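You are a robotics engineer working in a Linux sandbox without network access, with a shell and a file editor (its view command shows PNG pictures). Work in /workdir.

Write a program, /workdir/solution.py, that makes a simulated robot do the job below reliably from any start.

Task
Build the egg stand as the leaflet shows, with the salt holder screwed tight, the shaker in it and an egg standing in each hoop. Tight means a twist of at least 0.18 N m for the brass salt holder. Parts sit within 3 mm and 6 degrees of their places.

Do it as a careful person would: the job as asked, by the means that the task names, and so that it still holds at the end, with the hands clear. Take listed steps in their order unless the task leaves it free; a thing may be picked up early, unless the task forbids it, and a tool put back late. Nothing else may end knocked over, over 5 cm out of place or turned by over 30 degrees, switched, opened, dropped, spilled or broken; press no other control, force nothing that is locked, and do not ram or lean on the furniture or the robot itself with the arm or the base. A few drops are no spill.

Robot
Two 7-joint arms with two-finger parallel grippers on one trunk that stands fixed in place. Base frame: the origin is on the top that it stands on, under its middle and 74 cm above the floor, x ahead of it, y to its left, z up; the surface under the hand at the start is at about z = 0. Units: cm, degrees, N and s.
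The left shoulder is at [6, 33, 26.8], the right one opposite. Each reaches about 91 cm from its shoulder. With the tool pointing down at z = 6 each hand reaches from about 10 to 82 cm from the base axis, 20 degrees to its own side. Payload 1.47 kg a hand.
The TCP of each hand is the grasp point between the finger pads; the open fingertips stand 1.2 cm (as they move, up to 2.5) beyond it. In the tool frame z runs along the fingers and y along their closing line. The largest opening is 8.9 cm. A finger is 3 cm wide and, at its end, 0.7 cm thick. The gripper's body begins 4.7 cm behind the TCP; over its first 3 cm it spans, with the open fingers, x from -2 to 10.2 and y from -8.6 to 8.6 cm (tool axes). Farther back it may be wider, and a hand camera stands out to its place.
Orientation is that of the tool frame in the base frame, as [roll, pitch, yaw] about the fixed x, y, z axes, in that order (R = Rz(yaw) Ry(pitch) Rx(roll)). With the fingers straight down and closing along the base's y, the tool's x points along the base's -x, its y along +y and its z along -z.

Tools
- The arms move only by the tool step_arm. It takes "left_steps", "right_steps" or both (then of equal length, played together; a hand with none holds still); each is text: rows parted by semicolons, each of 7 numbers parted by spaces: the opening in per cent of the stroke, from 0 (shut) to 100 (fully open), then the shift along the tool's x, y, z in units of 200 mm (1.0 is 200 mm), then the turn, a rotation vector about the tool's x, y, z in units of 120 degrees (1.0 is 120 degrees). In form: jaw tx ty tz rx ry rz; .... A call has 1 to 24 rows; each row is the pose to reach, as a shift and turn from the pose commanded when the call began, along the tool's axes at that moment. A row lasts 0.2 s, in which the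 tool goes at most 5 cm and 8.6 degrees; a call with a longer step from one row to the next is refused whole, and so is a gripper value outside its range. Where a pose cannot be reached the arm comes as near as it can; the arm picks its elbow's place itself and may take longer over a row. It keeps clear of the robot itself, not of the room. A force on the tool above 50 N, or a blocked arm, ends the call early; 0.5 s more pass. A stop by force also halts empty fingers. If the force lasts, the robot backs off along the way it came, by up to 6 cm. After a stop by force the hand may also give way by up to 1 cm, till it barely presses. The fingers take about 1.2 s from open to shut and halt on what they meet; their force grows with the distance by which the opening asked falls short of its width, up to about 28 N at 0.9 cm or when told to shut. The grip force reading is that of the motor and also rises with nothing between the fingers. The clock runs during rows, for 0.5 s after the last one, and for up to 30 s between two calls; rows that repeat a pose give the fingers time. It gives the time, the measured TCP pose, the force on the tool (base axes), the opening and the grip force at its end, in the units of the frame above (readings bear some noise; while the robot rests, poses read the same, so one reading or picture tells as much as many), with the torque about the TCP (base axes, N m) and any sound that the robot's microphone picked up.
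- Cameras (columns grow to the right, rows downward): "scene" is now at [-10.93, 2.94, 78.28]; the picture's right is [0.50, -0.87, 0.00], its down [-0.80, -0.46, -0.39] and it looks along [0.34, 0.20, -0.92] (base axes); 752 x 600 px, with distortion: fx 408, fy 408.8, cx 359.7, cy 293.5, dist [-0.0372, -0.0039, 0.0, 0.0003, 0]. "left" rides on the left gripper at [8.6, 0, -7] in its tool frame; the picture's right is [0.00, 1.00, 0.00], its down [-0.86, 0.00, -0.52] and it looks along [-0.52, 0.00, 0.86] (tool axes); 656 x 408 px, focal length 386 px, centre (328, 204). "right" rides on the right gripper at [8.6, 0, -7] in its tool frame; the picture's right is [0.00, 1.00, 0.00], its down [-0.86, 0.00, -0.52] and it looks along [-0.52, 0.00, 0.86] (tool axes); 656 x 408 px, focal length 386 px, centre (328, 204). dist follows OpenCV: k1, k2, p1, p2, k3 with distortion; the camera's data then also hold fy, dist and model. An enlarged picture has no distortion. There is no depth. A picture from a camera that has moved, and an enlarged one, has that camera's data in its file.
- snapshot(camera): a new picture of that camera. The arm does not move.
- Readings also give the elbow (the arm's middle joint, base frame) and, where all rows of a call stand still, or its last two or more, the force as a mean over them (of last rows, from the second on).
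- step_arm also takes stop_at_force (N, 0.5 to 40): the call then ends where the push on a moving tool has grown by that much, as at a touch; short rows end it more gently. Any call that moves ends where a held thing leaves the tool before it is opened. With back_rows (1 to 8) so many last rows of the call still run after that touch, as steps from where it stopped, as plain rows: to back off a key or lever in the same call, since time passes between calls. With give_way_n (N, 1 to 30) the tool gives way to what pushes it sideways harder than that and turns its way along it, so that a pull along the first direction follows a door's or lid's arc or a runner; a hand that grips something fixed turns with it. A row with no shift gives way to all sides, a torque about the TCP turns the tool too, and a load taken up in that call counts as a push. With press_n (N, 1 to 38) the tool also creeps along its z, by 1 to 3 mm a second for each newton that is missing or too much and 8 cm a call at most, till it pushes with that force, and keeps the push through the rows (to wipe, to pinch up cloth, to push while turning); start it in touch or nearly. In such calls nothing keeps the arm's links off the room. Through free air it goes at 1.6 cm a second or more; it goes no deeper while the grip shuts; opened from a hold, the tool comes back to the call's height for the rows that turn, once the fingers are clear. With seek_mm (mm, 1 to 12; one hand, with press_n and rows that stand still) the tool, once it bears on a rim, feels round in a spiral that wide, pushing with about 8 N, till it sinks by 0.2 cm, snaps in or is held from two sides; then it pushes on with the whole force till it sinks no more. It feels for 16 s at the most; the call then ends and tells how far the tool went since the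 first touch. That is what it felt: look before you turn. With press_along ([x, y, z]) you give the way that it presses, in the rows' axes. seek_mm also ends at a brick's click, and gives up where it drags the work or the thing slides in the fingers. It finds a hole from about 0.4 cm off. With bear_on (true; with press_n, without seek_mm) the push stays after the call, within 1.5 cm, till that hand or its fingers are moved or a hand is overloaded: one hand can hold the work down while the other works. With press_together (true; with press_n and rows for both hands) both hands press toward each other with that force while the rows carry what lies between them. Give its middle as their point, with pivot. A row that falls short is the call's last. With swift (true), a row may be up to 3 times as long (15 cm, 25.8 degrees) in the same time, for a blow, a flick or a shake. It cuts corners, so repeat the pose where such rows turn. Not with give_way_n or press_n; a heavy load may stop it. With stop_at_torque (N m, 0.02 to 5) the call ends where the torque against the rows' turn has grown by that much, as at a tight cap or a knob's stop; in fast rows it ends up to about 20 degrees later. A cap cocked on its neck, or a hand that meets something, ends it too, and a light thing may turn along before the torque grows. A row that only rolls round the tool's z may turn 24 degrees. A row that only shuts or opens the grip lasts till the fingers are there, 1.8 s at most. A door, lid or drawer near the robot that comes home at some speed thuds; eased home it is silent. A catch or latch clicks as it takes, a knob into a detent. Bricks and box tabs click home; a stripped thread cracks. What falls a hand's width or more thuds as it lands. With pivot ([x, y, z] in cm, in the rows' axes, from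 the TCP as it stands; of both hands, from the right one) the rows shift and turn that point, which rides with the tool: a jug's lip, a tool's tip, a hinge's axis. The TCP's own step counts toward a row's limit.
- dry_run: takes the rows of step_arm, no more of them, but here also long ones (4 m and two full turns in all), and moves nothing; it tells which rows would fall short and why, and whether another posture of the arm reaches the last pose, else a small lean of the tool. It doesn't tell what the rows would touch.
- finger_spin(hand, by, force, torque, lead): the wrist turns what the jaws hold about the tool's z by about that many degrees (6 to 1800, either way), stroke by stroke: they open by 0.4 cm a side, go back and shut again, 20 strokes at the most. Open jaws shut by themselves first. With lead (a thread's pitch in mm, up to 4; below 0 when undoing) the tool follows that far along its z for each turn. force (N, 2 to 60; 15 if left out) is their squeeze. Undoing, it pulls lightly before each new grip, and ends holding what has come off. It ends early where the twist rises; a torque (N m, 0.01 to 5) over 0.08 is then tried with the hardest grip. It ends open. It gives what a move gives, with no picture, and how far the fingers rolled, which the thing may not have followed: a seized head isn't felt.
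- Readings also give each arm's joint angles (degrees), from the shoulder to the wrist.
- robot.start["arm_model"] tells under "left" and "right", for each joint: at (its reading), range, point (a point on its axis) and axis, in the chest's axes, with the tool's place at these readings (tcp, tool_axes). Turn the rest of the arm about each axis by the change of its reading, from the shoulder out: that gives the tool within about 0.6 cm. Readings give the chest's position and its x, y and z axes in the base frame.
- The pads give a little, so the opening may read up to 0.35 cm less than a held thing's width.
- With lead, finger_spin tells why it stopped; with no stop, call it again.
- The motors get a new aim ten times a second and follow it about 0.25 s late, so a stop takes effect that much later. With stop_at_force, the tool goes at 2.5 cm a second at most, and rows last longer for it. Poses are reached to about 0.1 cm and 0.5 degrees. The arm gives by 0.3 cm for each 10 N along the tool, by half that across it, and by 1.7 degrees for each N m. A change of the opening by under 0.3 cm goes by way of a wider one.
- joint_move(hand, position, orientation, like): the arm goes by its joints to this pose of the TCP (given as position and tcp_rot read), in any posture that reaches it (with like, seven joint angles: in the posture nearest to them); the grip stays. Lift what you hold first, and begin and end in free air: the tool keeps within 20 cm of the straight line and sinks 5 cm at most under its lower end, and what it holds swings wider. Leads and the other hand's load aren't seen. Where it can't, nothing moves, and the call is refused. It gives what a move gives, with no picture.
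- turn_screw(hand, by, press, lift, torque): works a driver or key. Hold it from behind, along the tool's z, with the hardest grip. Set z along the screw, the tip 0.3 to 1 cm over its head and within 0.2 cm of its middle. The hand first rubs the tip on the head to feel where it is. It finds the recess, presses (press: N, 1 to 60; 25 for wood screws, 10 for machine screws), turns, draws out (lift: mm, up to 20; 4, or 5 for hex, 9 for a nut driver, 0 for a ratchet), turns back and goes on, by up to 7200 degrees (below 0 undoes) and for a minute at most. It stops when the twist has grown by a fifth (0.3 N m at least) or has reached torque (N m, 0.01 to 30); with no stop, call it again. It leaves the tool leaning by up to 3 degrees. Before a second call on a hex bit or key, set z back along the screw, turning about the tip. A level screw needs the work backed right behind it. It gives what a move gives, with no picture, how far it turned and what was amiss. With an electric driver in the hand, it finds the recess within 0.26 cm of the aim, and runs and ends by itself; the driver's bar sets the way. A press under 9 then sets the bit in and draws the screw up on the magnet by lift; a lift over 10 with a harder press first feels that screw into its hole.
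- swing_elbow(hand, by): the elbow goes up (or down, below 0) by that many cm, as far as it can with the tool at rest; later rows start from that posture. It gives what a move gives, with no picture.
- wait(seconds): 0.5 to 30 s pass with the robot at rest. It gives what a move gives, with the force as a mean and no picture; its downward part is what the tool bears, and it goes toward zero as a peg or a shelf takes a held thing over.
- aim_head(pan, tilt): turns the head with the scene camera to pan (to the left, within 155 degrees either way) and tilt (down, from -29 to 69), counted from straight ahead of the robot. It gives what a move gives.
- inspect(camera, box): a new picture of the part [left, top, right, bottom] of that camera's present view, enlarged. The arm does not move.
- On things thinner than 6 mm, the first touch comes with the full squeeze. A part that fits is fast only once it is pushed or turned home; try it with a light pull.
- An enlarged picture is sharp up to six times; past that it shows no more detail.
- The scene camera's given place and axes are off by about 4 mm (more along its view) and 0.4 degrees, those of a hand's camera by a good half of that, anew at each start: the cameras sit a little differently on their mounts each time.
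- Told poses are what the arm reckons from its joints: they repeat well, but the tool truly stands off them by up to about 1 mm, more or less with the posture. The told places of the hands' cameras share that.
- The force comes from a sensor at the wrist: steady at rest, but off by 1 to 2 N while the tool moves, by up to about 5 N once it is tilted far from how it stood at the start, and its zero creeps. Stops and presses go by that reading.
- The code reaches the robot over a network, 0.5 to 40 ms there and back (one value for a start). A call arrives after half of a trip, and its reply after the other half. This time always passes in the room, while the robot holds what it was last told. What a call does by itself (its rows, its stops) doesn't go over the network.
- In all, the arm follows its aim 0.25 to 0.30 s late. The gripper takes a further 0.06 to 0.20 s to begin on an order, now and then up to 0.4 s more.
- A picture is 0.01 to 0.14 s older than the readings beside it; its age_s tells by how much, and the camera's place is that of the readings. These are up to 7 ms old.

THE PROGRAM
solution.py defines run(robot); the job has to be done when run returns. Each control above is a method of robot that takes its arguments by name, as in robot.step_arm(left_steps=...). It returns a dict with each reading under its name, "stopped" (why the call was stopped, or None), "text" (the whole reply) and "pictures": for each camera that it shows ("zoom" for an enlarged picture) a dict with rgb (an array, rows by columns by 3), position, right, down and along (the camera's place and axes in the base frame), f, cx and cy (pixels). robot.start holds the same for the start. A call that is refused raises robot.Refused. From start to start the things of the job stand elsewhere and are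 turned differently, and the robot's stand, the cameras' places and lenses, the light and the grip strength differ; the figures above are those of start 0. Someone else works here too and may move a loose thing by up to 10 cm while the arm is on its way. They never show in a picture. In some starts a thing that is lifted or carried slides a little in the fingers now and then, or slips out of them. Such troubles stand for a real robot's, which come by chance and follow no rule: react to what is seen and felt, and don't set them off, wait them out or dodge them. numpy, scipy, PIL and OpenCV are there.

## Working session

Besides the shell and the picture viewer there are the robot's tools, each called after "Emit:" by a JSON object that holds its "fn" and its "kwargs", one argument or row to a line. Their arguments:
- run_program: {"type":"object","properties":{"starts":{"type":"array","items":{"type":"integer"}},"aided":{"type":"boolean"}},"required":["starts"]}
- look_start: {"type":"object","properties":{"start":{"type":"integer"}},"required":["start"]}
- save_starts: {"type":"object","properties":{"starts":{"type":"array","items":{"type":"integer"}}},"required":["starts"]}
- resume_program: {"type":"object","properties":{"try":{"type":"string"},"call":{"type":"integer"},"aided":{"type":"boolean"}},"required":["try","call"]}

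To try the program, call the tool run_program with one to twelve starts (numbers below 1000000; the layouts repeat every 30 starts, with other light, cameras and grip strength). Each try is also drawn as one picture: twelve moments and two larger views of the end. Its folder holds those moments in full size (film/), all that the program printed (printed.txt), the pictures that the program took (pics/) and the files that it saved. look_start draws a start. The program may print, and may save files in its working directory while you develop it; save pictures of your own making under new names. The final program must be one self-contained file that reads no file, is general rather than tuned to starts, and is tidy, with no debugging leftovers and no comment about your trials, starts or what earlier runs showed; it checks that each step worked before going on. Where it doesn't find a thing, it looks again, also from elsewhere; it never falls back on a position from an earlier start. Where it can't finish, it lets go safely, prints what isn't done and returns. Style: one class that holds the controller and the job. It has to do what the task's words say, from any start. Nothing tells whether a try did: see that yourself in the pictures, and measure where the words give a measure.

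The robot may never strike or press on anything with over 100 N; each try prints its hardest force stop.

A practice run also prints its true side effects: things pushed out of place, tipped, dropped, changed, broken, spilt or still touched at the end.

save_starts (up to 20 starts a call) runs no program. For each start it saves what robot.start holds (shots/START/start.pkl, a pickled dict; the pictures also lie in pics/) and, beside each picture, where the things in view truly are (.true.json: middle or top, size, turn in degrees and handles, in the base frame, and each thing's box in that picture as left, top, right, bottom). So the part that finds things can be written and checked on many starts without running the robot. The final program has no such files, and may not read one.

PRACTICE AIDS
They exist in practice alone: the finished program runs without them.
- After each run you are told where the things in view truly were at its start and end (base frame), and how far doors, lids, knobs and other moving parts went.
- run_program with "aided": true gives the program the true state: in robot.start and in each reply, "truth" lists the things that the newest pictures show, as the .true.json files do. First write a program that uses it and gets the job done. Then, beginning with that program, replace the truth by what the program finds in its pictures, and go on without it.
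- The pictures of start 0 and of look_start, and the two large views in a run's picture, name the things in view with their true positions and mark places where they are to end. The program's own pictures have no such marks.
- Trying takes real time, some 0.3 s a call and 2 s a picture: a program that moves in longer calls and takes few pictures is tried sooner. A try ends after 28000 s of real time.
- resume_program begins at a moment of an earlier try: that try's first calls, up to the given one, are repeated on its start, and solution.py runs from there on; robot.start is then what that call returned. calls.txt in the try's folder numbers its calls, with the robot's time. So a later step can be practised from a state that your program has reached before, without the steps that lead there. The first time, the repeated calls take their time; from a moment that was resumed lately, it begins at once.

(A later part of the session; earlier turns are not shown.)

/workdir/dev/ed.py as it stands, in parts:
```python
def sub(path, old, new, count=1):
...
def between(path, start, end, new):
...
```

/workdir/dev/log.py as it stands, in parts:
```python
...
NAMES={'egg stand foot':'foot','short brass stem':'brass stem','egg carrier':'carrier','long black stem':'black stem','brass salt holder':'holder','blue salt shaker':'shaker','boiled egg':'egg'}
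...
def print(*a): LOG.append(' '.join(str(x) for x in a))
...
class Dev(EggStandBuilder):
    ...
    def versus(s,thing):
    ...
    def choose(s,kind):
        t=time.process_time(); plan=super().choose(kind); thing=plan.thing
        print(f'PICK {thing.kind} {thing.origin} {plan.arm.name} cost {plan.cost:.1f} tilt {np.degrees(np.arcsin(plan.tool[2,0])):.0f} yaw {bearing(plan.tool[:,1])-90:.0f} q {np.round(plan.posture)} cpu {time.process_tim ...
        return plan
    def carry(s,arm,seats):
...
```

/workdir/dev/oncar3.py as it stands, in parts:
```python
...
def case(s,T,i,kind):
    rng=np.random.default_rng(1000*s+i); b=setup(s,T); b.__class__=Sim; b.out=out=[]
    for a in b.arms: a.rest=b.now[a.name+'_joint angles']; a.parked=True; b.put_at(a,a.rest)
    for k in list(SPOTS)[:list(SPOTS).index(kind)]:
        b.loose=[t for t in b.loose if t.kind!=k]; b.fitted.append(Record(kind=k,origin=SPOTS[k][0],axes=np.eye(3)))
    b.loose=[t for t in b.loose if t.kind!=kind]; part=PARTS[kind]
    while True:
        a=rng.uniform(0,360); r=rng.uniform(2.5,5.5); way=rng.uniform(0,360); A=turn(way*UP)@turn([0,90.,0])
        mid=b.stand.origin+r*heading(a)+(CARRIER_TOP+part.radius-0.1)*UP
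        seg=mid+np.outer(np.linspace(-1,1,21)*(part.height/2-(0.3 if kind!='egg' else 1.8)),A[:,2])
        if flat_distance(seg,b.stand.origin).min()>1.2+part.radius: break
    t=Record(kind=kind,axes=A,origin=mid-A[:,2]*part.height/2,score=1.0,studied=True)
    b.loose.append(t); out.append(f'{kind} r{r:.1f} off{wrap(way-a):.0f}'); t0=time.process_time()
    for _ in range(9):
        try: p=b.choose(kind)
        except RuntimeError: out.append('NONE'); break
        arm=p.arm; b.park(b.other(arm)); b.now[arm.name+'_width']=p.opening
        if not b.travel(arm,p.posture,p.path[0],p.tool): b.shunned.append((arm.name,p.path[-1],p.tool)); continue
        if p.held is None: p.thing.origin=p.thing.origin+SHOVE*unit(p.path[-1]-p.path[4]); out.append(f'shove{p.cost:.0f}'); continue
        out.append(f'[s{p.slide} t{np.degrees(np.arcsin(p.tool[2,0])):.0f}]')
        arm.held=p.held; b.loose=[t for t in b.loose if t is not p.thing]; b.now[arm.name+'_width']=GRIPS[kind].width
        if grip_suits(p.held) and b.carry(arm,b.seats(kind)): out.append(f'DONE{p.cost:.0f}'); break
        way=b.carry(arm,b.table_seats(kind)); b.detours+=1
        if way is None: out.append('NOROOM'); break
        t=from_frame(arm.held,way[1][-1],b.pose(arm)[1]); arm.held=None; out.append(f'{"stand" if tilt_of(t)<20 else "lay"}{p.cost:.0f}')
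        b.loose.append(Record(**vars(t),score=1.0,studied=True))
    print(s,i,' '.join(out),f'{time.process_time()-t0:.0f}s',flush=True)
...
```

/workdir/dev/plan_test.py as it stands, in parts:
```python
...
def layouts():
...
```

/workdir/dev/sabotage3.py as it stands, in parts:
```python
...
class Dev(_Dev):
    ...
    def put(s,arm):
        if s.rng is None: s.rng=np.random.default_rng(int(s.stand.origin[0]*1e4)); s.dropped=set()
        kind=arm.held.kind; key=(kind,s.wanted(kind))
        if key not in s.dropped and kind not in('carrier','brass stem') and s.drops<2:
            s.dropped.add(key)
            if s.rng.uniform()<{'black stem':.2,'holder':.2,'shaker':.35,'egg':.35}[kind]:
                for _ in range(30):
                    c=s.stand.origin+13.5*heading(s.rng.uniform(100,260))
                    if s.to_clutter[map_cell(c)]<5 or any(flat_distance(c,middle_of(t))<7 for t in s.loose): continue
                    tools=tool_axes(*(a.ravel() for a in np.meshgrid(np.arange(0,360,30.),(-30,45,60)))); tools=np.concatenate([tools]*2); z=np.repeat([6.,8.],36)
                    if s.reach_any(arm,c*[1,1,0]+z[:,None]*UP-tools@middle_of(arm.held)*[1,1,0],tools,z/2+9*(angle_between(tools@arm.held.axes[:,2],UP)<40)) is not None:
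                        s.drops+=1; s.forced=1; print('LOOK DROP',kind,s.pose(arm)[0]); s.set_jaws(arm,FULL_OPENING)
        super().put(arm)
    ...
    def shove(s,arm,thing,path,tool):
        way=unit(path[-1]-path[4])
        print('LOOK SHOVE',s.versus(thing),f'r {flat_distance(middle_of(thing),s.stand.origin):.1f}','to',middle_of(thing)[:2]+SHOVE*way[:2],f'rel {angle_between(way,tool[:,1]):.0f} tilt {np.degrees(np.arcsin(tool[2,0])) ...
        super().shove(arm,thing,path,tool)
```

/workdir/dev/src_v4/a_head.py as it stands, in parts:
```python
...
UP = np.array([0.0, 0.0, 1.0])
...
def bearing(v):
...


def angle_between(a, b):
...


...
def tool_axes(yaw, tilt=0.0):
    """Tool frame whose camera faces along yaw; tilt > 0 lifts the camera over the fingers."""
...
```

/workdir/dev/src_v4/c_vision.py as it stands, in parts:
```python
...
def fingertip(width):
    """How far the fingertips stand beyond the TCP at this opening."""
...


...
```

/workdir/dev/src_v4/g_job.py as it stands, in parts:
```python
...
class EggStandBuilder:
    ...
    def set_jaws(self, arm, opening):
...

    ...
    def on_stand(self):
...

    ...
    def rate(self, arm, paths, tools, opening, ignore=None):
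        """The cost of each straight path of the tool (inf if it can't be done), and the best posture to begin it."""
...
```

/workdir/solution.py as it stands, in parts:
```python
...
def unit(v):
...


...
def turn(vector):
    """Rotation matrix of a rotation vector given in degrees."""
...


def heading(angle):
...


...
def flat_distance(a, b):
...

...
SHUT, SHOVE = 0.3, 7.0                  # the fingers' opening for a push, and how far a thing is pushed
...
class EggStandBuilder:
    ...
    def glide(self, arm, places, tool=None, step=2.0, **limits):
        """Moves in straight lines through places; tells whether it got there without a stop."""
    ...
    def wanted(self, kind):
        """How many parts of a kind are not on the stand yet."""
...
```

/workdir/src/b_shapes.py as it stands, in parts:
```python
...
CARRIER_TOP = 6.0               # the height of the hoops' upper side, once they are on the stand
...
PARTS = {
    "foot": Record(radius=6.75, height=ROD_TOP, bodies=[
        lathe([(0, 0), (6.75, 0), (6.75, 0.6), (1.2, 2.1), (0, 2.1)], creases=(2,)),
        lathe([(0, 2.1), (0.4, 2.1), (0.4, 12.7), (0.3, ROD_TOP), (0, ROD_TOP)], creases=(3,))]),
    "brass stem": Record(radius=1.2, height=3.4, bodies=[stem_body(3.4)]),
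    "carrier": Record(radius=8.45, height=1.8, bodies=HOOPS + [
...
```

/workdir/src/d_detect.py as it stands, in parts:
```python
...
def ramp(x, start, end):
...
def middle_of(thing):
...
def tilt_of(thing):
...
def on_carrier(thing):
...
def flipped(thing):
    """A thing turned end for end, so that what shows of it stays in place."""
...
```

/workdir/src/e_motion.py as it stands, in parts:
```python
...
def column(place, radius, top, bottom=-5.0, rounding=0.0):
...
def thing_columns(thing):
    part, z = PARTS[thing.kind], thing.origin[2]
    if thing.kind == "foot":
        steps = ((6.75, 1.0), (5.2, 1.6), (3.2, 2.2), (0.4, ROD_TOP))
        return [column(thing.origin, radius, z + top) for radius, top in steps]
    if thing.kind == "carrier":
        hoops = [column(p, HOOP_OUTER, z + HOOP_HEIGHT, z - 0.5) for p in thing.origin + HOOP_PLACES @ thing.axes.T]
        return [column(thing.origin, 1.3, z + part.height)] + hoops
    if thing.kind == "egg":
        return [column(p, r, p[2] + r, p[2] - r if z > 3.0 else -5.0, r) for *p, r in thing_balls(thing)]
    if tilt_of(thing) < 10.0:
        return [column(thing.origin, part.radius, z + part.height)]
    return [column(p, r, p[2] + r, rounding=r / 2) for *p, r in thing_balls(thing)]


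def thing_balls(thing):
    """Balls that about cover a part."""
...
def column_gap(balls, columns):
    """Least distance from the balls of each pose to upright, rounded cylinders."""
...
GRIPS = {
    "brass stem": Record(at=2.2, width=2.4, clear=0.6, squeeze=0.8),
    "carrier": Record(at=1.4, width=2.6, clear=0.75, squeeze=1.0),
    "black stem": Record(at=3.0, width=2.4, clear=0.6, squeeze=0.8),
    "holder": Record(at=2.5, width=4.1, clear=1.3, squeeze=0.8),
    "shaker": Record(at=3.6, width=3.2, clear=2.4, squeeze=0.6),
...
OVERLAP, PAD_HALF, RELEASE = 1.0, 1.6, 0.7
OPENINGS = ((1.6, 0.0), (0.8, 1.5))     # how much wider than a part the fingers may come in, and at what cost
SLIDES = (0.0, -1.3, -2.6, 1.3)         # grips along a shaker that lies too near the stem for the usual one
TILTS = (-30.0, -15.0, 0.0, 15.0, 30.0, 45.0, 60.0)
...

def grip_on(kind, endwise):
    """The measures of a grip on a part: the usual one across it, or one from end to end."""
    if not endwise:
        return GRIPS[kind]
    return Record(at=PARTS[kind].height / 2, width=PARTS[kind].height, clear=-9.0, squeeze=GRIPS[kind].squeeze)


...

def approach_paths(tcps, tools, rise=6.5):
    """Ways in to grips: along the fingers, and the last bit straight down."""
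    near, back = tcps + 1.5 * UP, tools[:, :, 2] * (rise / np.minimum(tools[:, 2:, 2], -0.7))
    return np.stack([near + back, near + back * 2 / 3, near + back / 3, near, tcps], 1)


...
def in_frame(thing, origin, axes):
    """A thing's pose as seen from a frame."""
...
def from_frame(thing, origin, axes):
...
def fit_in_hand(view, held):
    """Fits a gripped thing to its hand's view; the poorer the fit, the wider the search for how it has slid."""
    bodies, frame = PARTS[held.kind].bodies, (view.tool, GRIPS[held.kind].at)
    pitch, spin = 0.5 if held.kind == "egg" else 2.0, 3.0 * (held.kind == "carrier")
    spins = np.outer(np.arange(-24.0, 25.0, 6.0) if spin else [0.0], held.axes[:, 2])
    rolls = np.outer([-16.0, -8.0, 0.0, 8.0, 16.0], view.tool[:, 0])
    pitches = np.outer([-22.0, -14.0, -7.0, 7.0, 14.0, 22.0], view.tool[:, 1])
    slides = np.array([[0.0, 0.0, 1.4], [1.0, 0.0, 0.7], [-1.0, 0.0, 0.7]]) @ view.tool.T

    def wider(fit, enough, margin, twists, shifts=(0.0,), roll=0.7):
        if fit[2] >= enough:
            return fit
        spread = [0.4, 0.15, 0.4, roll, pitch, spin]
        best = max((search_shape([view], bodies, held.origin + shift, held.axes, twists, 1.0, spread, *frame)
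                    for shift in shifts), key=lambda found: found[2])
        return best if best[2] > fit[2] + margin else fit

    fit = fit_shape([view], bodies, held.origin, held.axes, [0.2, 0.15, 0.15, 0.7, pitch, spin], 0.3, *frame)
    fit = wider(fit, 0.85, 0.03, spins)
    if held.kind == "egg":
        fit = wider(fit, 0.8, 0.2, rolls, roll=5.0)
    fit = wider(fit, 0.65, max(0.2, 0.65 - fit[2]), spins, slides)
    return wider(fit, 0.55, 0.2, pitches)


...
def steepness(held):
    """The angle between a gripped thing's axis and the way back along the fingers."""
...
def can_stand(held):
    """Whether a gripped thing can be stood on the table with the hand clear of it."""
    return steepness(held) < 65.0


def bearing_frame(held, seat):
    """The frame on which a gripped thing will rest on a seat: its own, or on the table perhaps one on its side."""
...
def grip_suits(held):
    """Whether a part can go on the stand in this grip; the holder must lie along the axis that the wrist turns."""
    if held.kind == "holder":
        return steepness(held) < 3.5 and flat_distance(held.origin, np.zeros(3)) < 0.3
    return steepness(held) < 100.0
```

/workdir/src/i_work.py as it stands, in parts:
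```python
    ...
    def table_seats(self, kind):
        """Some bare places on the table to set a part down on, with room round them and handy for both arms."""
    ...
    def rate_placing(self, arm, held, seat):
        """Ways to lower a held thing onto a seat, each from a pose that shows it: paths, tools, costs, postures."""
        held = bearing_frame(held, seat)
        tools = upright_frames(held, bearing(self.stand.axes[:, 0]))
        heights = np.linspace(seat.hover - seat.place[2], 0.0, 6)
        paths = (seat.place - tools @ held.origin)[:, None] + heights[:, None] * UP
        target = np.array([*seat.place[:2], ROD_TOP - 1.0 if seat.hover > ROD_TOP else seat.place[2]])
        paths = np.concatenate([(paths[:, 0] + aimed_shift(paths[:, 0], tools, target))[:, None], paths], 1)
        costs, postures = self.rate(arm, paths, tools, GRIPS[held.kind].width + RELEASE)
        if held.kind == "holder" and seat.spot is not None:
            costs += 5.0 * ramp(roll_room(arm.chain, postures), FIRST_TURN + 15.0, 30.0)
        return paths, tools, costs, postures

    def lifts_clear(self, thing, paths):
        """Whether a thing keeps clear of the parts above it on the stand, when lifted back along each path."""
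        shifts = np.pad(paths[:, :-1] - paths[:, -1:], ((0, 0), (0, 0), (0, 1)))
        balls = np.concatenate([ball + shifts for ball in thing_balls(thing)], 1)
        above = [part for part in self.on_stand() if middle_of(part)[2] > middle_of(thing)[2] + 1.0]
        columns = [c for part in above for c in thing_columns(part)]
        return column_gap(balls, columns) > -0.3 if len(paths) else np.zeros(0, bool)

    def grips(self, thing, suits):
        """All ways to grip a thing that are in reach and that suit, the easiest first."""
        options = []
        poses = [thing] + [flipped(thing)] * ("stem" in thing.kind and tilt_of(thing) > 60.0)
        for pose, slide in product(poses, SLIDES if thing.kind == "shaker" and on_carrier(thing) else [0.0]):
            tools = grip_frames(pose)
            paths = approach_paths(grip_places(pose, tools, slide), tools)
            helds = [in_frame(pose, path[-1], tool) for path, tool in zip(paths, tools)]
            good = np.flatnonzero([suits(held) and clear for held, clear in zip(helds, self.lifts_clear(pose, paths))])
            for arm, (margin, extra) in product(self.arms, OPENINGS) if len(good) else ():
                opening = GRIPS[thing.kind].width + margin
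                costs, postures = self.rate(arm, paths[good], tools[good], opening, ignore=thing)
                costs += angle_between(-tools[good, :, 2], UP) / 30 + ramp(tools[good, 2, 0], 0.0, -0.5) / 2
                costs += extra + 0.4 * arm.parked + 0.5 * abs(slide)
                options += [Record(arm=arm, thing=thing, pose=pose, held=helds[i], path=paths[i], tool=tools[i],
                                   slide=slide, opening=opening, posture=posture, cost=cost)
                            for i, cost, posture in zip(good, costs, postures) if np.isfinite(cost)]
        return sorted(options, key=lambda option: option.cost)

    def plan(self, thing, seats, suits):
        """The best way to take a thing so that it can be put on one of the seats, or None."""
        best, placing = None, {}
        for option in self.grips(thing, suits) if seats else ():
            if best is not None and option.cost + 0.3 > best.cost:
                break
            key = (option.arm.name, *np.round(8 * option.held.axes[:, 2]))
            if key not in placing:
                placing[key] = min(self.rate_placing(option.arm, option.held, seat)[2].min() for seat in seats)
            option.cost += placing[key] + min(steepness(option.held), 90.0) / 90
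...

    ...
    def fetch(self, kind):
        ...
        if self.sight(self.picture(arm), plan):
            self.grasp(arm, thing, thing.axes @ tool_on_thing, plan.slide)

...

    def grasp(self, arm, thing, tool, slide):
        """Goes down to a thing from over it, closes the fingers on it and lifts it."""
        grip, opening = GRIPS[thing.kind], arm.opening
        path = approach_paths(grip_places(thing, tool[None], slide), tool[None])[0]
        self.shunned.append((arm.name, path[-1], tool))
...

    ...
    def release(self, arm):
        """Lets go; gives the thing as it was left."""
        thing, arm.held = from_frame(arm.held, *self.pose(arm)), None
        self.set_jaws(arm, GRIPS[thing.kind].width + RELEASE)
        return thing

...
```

```bash
cd /workdir && python3 - <<'EOF'
exec(open('dev/ed.py').read())
between('e_motion.py','def grip_on(','def approach_paths','''def end_grip(kind):
    """The grip on a lying part from end to end."""
    return Record(at=PARTS[kind].height / 2, width=PARTS[kind].height, clear=-9.0, squeeze=GRIPS[kind].squeeze)


def held_by_ends(held):
    return abs(held.axes[1, 2]) > 0.7


def grip_of(held):
    return end_grip(held.kind) if held_by_ends(held) else GRIPS[held.kind]


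def grip_choices(thing):
    """The grips that a thing allows, each with the tool frames for it and with its cost."""
    axis, usual = thing.axes[:, 2], GRIPS[thing.kind]
    yaws, tilts = bearing(axis) + np.arange(0.0, 360.0, 15.0), TILTS
    if thing.kind == "carrier":
        yaws, tilts = bearing(thing.axes[:, 0]) + np.arange(30.0, 360.0, 60.0), (-8.0, 0.0, 8.0)
    tools = tool_axes(*(a.ravel() for a in np.meshgrid(yaws, tilts)))
    along = np.abs(tools[:, :, 1] @ axis)
    choices = [(Record(**{**vars(usual), "at": usual.at + slide, "clear": usual.clear + slide}),
                tools[along < (0.4 if thing.kind == "egg" else 0.15)], abs(slide) / 2)
               for slide in (SLIDES if thing.kind == "shaker" and on_carrier(thing) else [0.0])]
    return [choice for choice in choices + [(end_grip(thing.kind), tools[along > 0.975], 2.0)] if len(choice[1])]


def grip_places(thing, grip, tools):
    """The TCP for each tool frame that takes a thing in this grip."""
    axis = thing.axes[:, 2]
    ends = thing.origin + grip.at * axis + OVERLAP * tools[:, :, 2]
    for way, least in ((axis, axis @ thing.origin + grip.clear), (UP, 0.25 + CARRIER_TOP * on_carrier(thing))):
        lowest = ends @ way - PAD_HALF * np.abs(tools[:, :, 0] @ way)
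        ends = ends + (least - lowest).clip(0)[:, None] * way
    return ends - fingertip(grip.width) * tools[:, :, 2]


''')
sub('e_motion.py',"(view.tool, GRIPS[held.kind].at)","(view.tool, PARTS[held.kind].height / 2 if held_by_ends(in_frame(held, view.tcp, view.tool)) else GRIPS[held.kind].at)")
sub('e_motion.py',"(view.tool, PARTS[held.kind].height / 2 if held_by_ends(in_frame(held, view.tcp, view.tool)) else GRIPS[held.kind].at)","(view.tool, grip_of(in_frame(held, view.tcp, view.tool)).at)")
sub('e_motion.py',"    return steepness(held) < 100.0","    return steepness(held) < 100.0 and not held_by_ends(held)")
sub('e_motion.py',"        return [column(thing.origin, part.radius, z + part.height)]","        return [column(thing.origin, part.radius, z + part.height, z if z > 3.0 else -5.0)]")
sub('i_work.py',"tools, GRIPS[held.kind].width + RELEASE)","tools, width + RELEASE)")
sub('i_work.py',"        held = bearing_frame(held, seat)\n        tools = upright_frames","        held, width = bearing_frame(held, seat), grip_of(held).width\n        tools = upright_frames")
sub('i_work.py','''        thing, arm.held = from_frame(arm.held, *self.pose(arm)), None
        self.set_jaws(arm, GRIPS[thing.kind].width + RELEASE)
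''','''        thing, width, arm.held = from_frame(arm.held, *self.pose(arm)), grip_of(arm.held).width, None
        self.set_jaws(arm, width + RELEASE)
''')
between('i_work.py','    def lifts_clear','    def plan(','''    def lifts_clear(self, thing, paths):
        """Whether a thing keeps clear of the parts above it on the stand, when lifted back along each path."""
        shifts = np.pad(paths[:, :-1] - paths[:, -1:], ((0, 0), (0, 0), (0, 1)))
        balls = np.concatenate([ball + shifts for ball in thing_balls(thing)], 1)
        above = [part for part in self.on_stand() if middle_of(part)[2] > middle_of(thing)[2] + 1.0]
        return column_gap(balls, [c for part in above for c in thing_columns(part)]) > -0.3

    def grips(self, thing, suits):
        """All ways to grip a thing that are in reach and that suit, the easiest first."""
        options, poses = [], [thing] + [flipped(thing)] * ("stem" in thing.kind and tilt_of(thing) > 60.0)
        for pose, grip, tools, dearer in ((pose, *choice) for pose in poses for choice in grip_choices(pose)):
            paths = approach_paths(grip_places(pose, grip, tools), tools)
            helds = [in_frame(pose, path[-1], tool) for path, tool in zip(paths, tools)]
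            good = np.flatnonzero([suits(held) and clear for held, clear in zip(helds, self.lifts_clear(pose, paths))])
            for arm, (margin, extra) in product(self.arms, OPENINGS) if len(good) else ():
                opening = grip.width + margin
                costs, postures = self.rate(arm, paths[good], tools[good], opening, ignore=thing)
                costs += angle_between(-tools[good, :, 2], UP) / 30 + ramp(tools[good, 2, 0], 0.0, -0.5) / 2
                costs += dearer + extra + 0.4 * arm.parked
                options += [Record(arm=arm, thing=thing, pose=pose, grip=grip, held=helds[i], path=paths[i],
                                   tool=tools[i], opening=opening, posture=posture, cost=cost)
                            for i, cost, posture in zip(good, costs, postures) if np.isfinite(cost)]
        return sorted(options, key=lambda option: option.cost)

''')
sub('i_work.py',"self.grasp(arm, thing, thing.axes @ tool_on_thing, plan.slide)","self.grasp(arm, thing, plan.grip, thing.axes @ tool_on_thing)")
sub('i_work.py',"def grasp(self, arm, thing, tool, slide):","def grasp(self, arm, thing, grip, tool):")
sub('i_work.py',"        grip, opening = GRIPS[thing.kind], arm.opening\n","        opening = arm.opening\n")
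sub('i_work.py',"grip_places(thing, tool[None], slide), tool[None])[0]","grip_places(thing, grip, tool[None]), tool[None])[0]")
sub('i_work.py',"key = (option.arm.name, *np.round(8 * option.held.axes[:, 2]))","key = (option.arm.name, option.grip.at, *np.round(8 * option.held.axes[:, 2]))")
EOF
sed -i "s/out.append(f'\[s{p.slide} t/out.append(f'[a{p.grip.at:.1f}w{p.grip.width} t/; s/b.now\[arm.name+'_width'\]=GRIPS\[kind\].width/b.now[arm.name+'_width']=p.grip.width/" dev/oncar3.py dev/drop_sim.py
(OMP_NUM_THREADS=1 timeout 500 python3 -W ignore dev/oncar3.py 0 1 shaker egg > /tmp/o0.txt 2>&1 &  OMP_NUM_THREADS=1 timeout 500 python3 -W ignore dev/oncar3.py 1 1 shaker "black stem" holder > /tmp/o1.txt 2>&1; wait); cat /tmp/o0.txt /tmp/o1.txt | sort -k3,3 -s | cut -c1-110
```

```text
1 0 black stem r4.3 off-18 [a3.0w2.4 t15] DONE3 0s
3 0 black stem r5.2 off59 [a3.0w2.4 t-15] DONE4 1s
5 0 black stem r3.6 off-91 [a3.0w2.4 t60] DONE7 0s
7 0 black stem r5.0 off162 [a3.0w2.4 t15] DONE3 1s
9 0 black stem r4.0 off-48 [a3.0w2.4 t15] DONE4 1s
11 0 black stem r5.3 off162 [a3.0w2.4 t15] DONE3 1s
13 0 black stem r4.2 off-45 [a3.0w2.4 t0] DONE4 0s
15 0 black stem r3.8 off146 [a3.0w2.4 t15] DONE4 1s
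17 0 black stem r4.9 off-69 [a3.0w2.4 t15] DONE3 1s
19 0 black stem r5.3 off-11 [a3.0w2.4 t15] DONE3 1s
21 0 black stem r5.0 off14 [a3.0w2.4 t15] DONE3 1s
23 0 black stem r5.4 off2 [a3.0w2.4 t15] DONE3 1s
25 0 black stem r4.4 off-148 [a3.0w2.4 t15] DONE4 1s
27 0 black stem r4.3 off106 [a3.0w2.4 t15] DONE4 1s
29 0 black stem r4.8 off-2 [a3.0w2.4 t15] DONE4 1s
0 0 egg r4.9 off-37 [a2.6w4.4 t-30] DONE4 2s
2 0 egg r4.5 off163 [a2.6w4.4 t-30] lay9 [a2.6w4.4 t30] DONE3 11s
4 0 egg r5.2 off-83 [a2.6w4.4 t60] DONE9 1s
6 0 egg r5.4 off-50 [a2.6w4.4 t-15] noway DONE4 3s
8 0 egg r5.0 off107 [a2.6w4.4 t30] lay10 [a2.6w4.4 t30] DONE3 11s
10 0 egg r4.5 off-3 [a2.6w4.4 t-30] DONE8 2s
12 0 egg r4.9 off68 [a2.6w4.4 t45] DONE7 2s
14 0 egg r4.2 off76 [a2.9w5.7 t-30] lay11 [a2.6w4.4 t30] DONE3 13s
16 0 egg r4.4 off139 [a2.6w4.4 t15] lay8 [a2.6w4.4 t30] DONE3 14s
18 0 egg r4.7 off-13 [a2.6w4.4 t45] DONE4 3s
20 0 egg r5.2 off179 [a2.6w4.4 t-15] lay9 [a2.6w4.4 t-15] DONE3 16s
22 0 egg r4.5 off173 [a2.6w4.4 t-30] lay10 [a2.6w4.4 t30] DONE4 10s
24 0 egg r4.5 off-149 [a2.6w4.4 t45] lay12 [a2.6w4.4 t0] DONE3 11s
26 0 egg r5.3 off-107 [a2.6w4.4 t30] lay9 [a2.6w4.4 t-15] noway noway DONE3 17s
28 0 egg r5.4 off-103 [a2.6w4.4 t60] DONE10 1s
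1 0 holder r4.8 off97 [a1.8w3.6 t0] lay9 [a2.5w4.1 t0] lay7 [a2.5w4.1 t-30] stand7 [a2.5w4.1 t0] DONE1 13s
3 0 holder r5.2 off59 [a2.5w4.1 t-30] stand8 [a2.5w4.1 t0] DONE1 1s
5 0 holder r3.6 off-91 [a1.8w3.6 t0] lay9 [a2.5w4.1 t-30] stand7 [a2.5w4.1 t0] DONE1 9s
7 0 holder r5.0 off162 [a2.5w4.1 t0] lay8 [a2.5w4.1 t45] stand7 [a2.5w4.1 t0] DONE4 10s
9 0 holder r5.1 off105 [a1.8w3.6 t0] lay10 [a2.5w4.1 t0] lay7 [a2.5w4.1 t-30] stand8 [a2.5w4.1 t0] DONE3 16s
11 0 holder r5.3 off162 [a2.5w4.1 t0] lay7 [a2.5w4.1 t0] lay7 [a2.5w4.1 t0] lay7 [a2.5w4.1 t0] lay7 [a2.5w4.1 
13 0 holder r4.2 off-45 [a2.5w4.1 t0] lay8 [a2.5w4.1 t-30] stand7 [a2.5w4.1 t0] DONE1 6s
15 0 holder r3.7 off66 [a2.5w4.1 t45] stand10 [a2.5w4.1 t0] DONE2 2s
17 0 holder r4.9 off-69 [a2.5w4.1 t45] stand8 [a2.5w4.1 t0] DONE2 2s
19 0 holder r5.3 off-11 [a2.5w4.1 t-30] stand8 [a2.5w4.1 t0] DONE5 2s
21 0 holder r5.0 off14 [a2.5w4.1 t45] stand8 [a2.5w4.1 t0] DONE1 2s
23 0 holder r5.4 off2 [a2.5w4.1 t-30] stand8 [a2.5w4.1 t0] DONE1 2s
25 0 holder r4.4 off-148 [a2.5w4.1 t-15] lay9 [a2.5w4.1 t0] lay7 [a2.5w4.1 t0] lay7 [a2.5w4.1 t0] lay7 [a2.5w4
27 0 holder r4.3 off106 [a1.8w3.6 t0] lay9 [a2.5w4.1 t45] stand7 [a2.5w4.1 t0] DONE1 8s
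29 0 holder r4.8 off-2 [a2.5w4.1 t-30] stand8 [a2.5w4.1 t0] DONE1 2s
0 0 shaker r4.9 off-37 [a4.9w3.2 t0] DONE3 1s
2 0 shaker r4.4 off-86 [a4.9w3.2 t-15] DONE6 0s
4 0 shaker r5.2 off-83 [a4.9w3.2 t-15] DONE4 0s
6 0 shaker r5.4 off-50 [a4.9w3.2 t0] DONE3 1s
8 0 shaker r3.7 off115 [a3.1w6.3 t-15] lay10 [a3.6w3.2 t0] DONE2 8s
10 0 shaker r3.8 off127 [a3.1w6.3 t-15] lay11 [a3.6w3.2 t0] DONE3 7s
12 0 shaker r4.9 off68 [a4.9w3.2 t-15] DONE4 1s
14 0 shaker r4.2 off76 [a4.9w3.2 t15] DONE4 1s
16 0 shaker r4.4 off139 [a2.3w3.2 t15] lay9 [a3.6w3.2 t0] DONE3 8s
18 0 shaker r3.1 off-73 [a4.9w3.2 t60] DONE10 0s
20 0 shaker r4.5 off82 [a4.9w3.2 t30] DONE4 1s
22 0 shaker r5.5 off-42 [a4.9w3.2 t0] DONE3 1s
24 0 shaker r5.2 off43 [a4.9w3.2 t0] DONE3 1s
26 0 shaker r5.3 off-107 [a4.9w3.2 t45] DONE5 1s
28 0 shaker r5.4 off-103 [a4.9w3.2 t45] DONE4 0s
1 0 shaker r4.8 off97 [a4.9w3.2 t30] DONE5 1s
3 0 shaker r5.2 off59 [a4.9w3.2 t0] DONE4 1s
5 0 shaker r3.6 off-91 [a4.9w3.2 t45] DONE9 1s
7 0 shaker r4.0 off-89 [a4.9w3.2 t30] DONE5 0s
9 0 shaker r4.0 off-48 [a3.6w3.2 t30] DONE4 1s
11 0 shaker r4.2 off110 [a1.0w3.2 t-15] lay10 [a3.6w3.2 t0] DONE2 8s
13 0 shaker r4.2 off-45 [a3.6w3.2 t15] DONE4 1s
15 0 shaker r3.7 off66 [a4.9w3.2 t30] DONE4 1s
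17 0 shaker r4.9 off-69 [a4.9w3.2 t15] DONE4 1s
19 0 shaker r4.9 off136 [a1.0w3.2 t0] lay9 [a3.6w3.2 t0] DONE2 9s
21 0 shaker r4.1 off111 [a1.0w3.2 t15] lay10 [a3.6w3.2 t0] DONE2 10s
23 0 shaker r4.3 off45 [a3.6w3.2 t15] DONE4 1s
25 0 shaker r4.6 off-120 [a2.3w3.2 t30] lay9 [a3.6w3.2 t0] DONE3 14s
27 0 shaker r4.3 off106 [a4.9w3.2 t45] DONE8 0s
29 0 shaker r4.7 off122 [a2.3w3.2 t-15] lay9 [a3.6w3.2 t0] DONE2 6s
```

```bash
cd /workdir && cat > /tmp/dbg.py <<'EOF'
import sys
sys.argv=['x','9','1']
exec(open('dev/oncar3.py').read())
_c=Sim.choose
def choose(s,kind):
    t=[t for t in s.loose if t.kind==kind][0]; g=s.grips(t,can_stand)
    print('thing',middle_of(t),t.axes[:,2],'stand grips',len(g),[(round(o.cost,1),round(steepness(o.held))) for o in g[:4]],'seats',[x.place[:2] for x in s.table_seats(kind)])
    p=s.plan(t,s.table_seats(kind),can_stand); print('  plan',p and p.cost)
    return _c(s,kind)
Sim.choose=choose
for s,T in layouts():
    if s==11: case(s,T,0,'holder')
EOF
timeout 200 python3 -W ignore /tmp/dbg.py 2>&1 | head -12 | cut -c1-260
```

```text
thing [34.903  1.185  7.95 ] [0.86 0.51 0.  ] stand grips 0 [] seats [array([ 30.  , -11.75]), array([21.5 , 11.25]), array([ 30., -49.]), array([30., 49.]), array([16.25, 28.75])]
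  plan None
thing [21.5  11.25  2.05] [0.99  0.139 0.   ] stand grips 4 [(np.float64(1.6), 60), (np.float64(3.1), 60), (np.float64(3.7), 60), (np.float64(5.2), 60)] seats [array([ 30.  , -11.75]), array([ 30., -49.]), array([30., 49.]), array([27.5, 15. ]), array([16.25, 
  plan None
thing [21.5  11.25  2.05] [0.99  0.139 0.   ] stand grips 4 [(np.float64(1.6), 60), (np.float64(3.1), 60), (np.float64(3.7), 60), (np.float64(5.2), 60)] seats [array([ 30.  , -11.75]), array([ 30., -49.]), array([30., 49.]), array([27.5, 15. ]), array([16.25, 
  plan None
thing [21.5  11.25  2.05] [0.99  0.139 0.   ] stand grips 4 [(np.float64(1.6), 60), (np.float64(3.1), 60), (np.float64(3.7), 60), (np.float64(5.2), 60)] seats [array([ 30.  , -11.75]), array([ 30., -49.]), array([30., 49.]), array([27.5, 15. ]), array([16.25, 
  plan None
thing [21.5  11.25  2.05] [0.99  0.139 0.   ] stand grips 4 [(np.float64(1.6), 60), (np.float64(3.1), 60), (np.float64(3.7), 60), (np.float64(5.2), 60)] seats [array([ 30.  , -11.75]), array([ 30., -49.]), array([30., 49.]), array([27.5, 15. ]), array([16.25, 
  plan None
thing [21.5  11.25  2.05] [0.99  0.139 0.   ] stand grips 4 [(np.float64(1.6), 60), (np.float64(3.1), 60), (np.float64(3.7), 60), (np.float64(5.2), 60)] seats [array([ 30.  , -11.75]), array([ 30., -49.]), array([30., 49.]), array([27.5, 15. ]), array([16.25, 
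  plan None
```

```bash
cd /workdir && python3 - <<'EOF'
exec(open('dev/ed.py').read())
sub('e_motion.py','''    """Whether a gripped thing can be stood on the table with the hand clear of it."""
    return steepness(held) < 65.0
''','''    """Whether a gripped thing can be stood on the table with the hand and its camera clear of it."""
    return steepness(held) < (65.0 if held.axes[0, 2] > 0.0 else 50.0)
''')
EOF
(OMP_NUM_THREADS=1 timeout 500 python3 -W ignore dev/oncar3.py 1 1 holder > /tmp/o0.txt 2>&1 &  OMP_NUM_THREADS=1 timeout 500 python3 -W ignore dev/drop_sim.py 1 1 foot base mast > /tmp/o1.txt 2>&1; wait); cut -c1-130 /tmp/o0.txt | sed 's/\[[^]]*\]//g'; sort -k3,3 -s /tmp/o1.txt | cut -c1-100
```

```text
1 0 holder r4.8 off97  lay9  stand7  DONE1 8s
3 0 holder r5.2 off59  stand8  DONE1 1s
5 0 holder r3.6 off-91  lay9  stand7  DONE1 8s
7 0 holder r5.0 off162  lay8  stand7  DONE4 10s
9 0 holder r5.1 off105  lay10  stand7  DONE3 6s
11 0 holder r5.3 off162  lay7  stand7  DONE1 8s
13 0 holder r4.2 off-45  lay8  stand7  DONE1 6s
15 0 holder r3.7 off66  stand10  DONE2 2s
17 0 holder r4.9 off-69  stand8  DONE2 2s
19 0 holder r5.3 off-11  stand8  DONE5 2s
21 0 holder r5.0 off14  stand8  DONE1 1s
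23 0 holder r5.4 off2  stand8  DONE1 2s
25 0 holder r4.4 off-148  lay9  stand7  DONE1 7s
27 0 holder r4.3 off106  lay9  stand7  DONE1 7s
29 0 holder r4.8 off-2  stand8  DONE1 1s
1 0 base brass stem 13,-29 a27 NONE 4s
3 0 base black stem 12,38 a40 NONE 5s
5 0 base shaker 15,34 a4 NONE 4s
7 0 base egg 13,-27 a39 NONE 4s
9 0 base egg 11,40 a53 lay15 DONE3 11s
11 0 base egg 14,29 a330 NONE 4s
13 0 base black stem 11,40 a54 shove20 NONE 6s
15 0 base egg 13,-38 a323 shove22 DONE5 4s
17 0 base egg 10,41 a66 lay14 noway DONE3 10s
19 0 base black stem 8,24 a281 shove18 shove14 noway noway DONE5 28s
21 0 base egg 7,24 a275 noway shove16 noway DONE5 25s
23 0 base black stem 11,26 a307 shove17 shove15 DONE7 9s
25 0 base egg 15,-34 a355 lay15 noway noway noway noway noway lay3 DONE3 34s
1 0 foot brass stem 20,15 a185 lay11 DONE3 18s
3 0 foot black stem 41,2 a40 NONE 1s
5 0 foot shaker 25,-4 a168 lay11 DONE2 8s
7 0 foot egg 24,4 a150 shove17 noway noway DONE3 9s
9 0 foot egg 35,8 a315 NONE 2s
11 0 foot egg 46,1 a330 shove20 NONE 4s
13 0 foot black stem 25,29 a170 NONE 3s
15 0 foot egg 24,-14 a165 shove18 lay10 DONE6 13s
17 0 foot egg 38,19 a261 shove14 DONE3 6s
19 0 foot black stem 22,-13 a194 shove17 DONE4 6s
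21 0 foot egg 43,-24 a275 shove18 noway DONE4 6s
23 0 foot black stem 36,21 a95 lay16 DONE2 15s
25 0 foot egg 41,-5 a355 shove16 DONE5 7s
27 0 foot egg 29,-15 a205 shove17 lay8 DONE4 15s
1 0 mast brass stem 6,3 a27 lay12 DONE3 14s
3 0 mast black stem 5,4 a40 lay13 DONE2 9s
5 0 mast shaker 8,0 a4 lay12 DONE2 6s
7 0 mast egg 6,5 a39 lay11 noway noway noway noway noway lay3 DONE3 26s
9 0 mast egg 5,-5 a315 shove12 stand10 DONE2 9s
11 0 mast egg 6,-4 a330 lay11 DONE3 10s
13 0 mast black stem 4,6 a54 DONE8 1s
15 0 mast egg 6,-5 a323 lay12 DONE6 7s
17 0 mast egg 5,-6 a309 lay11 DONE3 9s
19 0 mast black stem 6,-4 a325 NONE 2s
21 0 mast egg 3,7 a67 lay12 noway DONE3 12s
23 0 mast black stem 4,-6 a307 shove13 noway noway noway noway noway noway noway noway noway noway N
25 0 mast egg 7,-1 a355 lay12 DONE3 13s
```

```bash
cd /workdir && cat > dev/sabotage4.py <<'EOF'
_Dev=Dev
class Stop(Exception): pass
class Dev(_Dev):
    rng=None
    def install(s,kind):
        if kind=='egg' and s.wanted(kind)<=4: print('The test ends here'); raise Stop()
        super().install(kind)
    def put(s,arm):
        if s.rng is None:
            s.rng=np.random.default_rng(int(abs(s.stand.origin[0])*1e4)); s.todo={('shaker',1),('egg',5),(str(s.rng.choice(['black stem','holder'])),1)}
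        kind=arm.held.kind; key=(kind,s.wanted(kind))
        if key in s.todo:
            s.todo.discard(key)
            for _ in range(12):
                a=bearing(s.stand.axes[:,0])+30+60*s.rng.integers(6)+s.rng.uniform(-8,8); out=heading(a)
                seat=Record(place=s.stand.origin+(4.9 if kind in('egg','shaker') else 4.2)*out+(CARRIER_TOP+(3.0 if kind=='egg' else 1.6))*UP,hover=18.0,spot=np.zeros(3))
                way=s.carry(arm,[seat])
                if way is None: continue
                path=way[1]; arm.way_out=[path[1]]; s.glide(arm,path[1:],step=1.0,stop_at_force=5.0); tcp,tool=s.pose(arm)
                if kind!='egg': s.glide(arm,tcp,turn(s.rng.choice([-1,1])*24*out+8*np.cross(out,UP))@tool,stop_at_force=5.0)
                print('LOOK DROP',kind,s.pose(arm)[0],'stand',s.stand.origin[:2]); s.set_jaws(arm,GRIPS[kind].width+2.2)
        super().put(arm)
    def look_again(s,kind):
        super().look_again(kind)
        print('LOOK TRUE',[(t['centre'],t['tilt']) for t in s.robot.truth or [] if NAMES.get(t['name'])==kind and flat_distance(t['centre'],s.stand.origin)<14],'stand',s.stand.origin[:2])
    def shove(s,arm,thing,path,tool):
        way=unit(path[-1]-path[4])
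        print('LOOK SHOVE',s.versus(thing),'to',middle_of(thing)[:2]+SHOVE*way[:2],f'call {s.robot.n}')
        super().shove(arm,thing,path,tool)
    def grasp(s,arm,thing,grip,tool):
        print('LOOK GRASP',thing.kind,f'at {grip.at:.1f} width {grip.width}') if middle_of(thing)[2]>5 or grip.width!=GRIPS[thing.kind].width else None
        super().grasp(arm,thing,grip,tool)
_run=run
def run(robot):
    _run(robot); raise SystemError('practice build')
EOF
cat src/*.py dev/log.py dev/sabotage4.py > solution.py; cat dev/sum.py
```

```text
import sys,glob,re,pickle,numpy as np
for d in sorted(sum([glob.glob(f'/workdir/runs/{a}*') for a in sys.argv[1:]],[])):
    try: L=open(d+'/log.txt').read().split('\n')
    except FileNotFoundError: continue
    out=[]; kind=''
    for l in L:
        if l.startswith('PICK'):
            kind=l.split('[')[0][5:].strip(); c=float(re.search(r'cost ([\d.]+)',l)[1])
            if c>6: out.append(re.sub(r' q \[.*\]','',l))
        elif l.startswith(('Setback','Giving','Not fit','LOOK','STUDY','SIGHT','REVIEW-BAD','HEIGHT','Traceback','CARRY None')) or 'REFUSED' in l[:14] or 'DRY' in l[:9] or ('CARRY' in l and 'table' in l): out.append(l[:170])
        elif l.startswith('grip'):
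            m=np.array(re.search(r'moved \[(.*?)\]',l)[1].split(),float); e=re.search(r'err \[(.*?)\]',l); t=float(re.search(r'turned ([\d.]+)',l)[1])
            tt=re.search(r'tilt ([\d.]+) err.*truetilt (\d+)',l)
            if np.abs(m).max()>0.25 or t>3 or l.endswith('False') or (e and np.abs(np.array(e[1].split(),float)).max()>0.32) or (tt and abs(float(tt[1])-float(tt[2]))>3): out.append(l[:170])
        elif l.startswith(('sight','review')):
            if float(re.search(r'score ([\d.]+)',l)[1])<0.56 or l.startswith('sight False'): out.append(l[:170])
        elif l.startswith('stand'):
            e=re.search(r'err \[(.*?)\]',l)
            if ' False ' in l or (e and np.abs(np.array(e[1].split(),float)).max()>0.35): out.append(l[:170])
        elif l.startswith('   ') and ('stopped' in l or 'left the tool' in l) and not re.search(r"force': [235]\.0",l) and 'finger_spin' not in l and 'fingers rolled' not in l: out.append(kind+' '+l.strip()[:150])
        elif l.startswith('      >') and ('sound' in l or ' hear' in l): out.append(kind+' '+l.strip()[:150])
    S=pickle.load(open(d+'/shots.pkl','rb')); last={}
    for s in S[-4:]:
        for t in s['truth'] or []:
            if t['centre'][2]>3.6: last[t['name'][-6:],round(t['centre'][0]/2),round(t['centre'][1]/2)]=t['tilt']
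    roll=sum(float(x) for l in L for x in re.findall(r'fingers rolled: ([\d.]+)',l))
    print('==',d.split('/')[-1],L[-2][:40],'roll',roll,'tilts',[v for k,v in last.items() if 'egg' in k[0]],'other',max([v for k,v in last.items() if 'egg' not in k[0] and 'aflet' not in k[0]],default=None),'noway',sum(l.startswith('NO WAY') for l in L))
    for l in out[:int(__import__('os').environ.get('N',14))]: print('  ',re.sub(r' +',' ',l))
```

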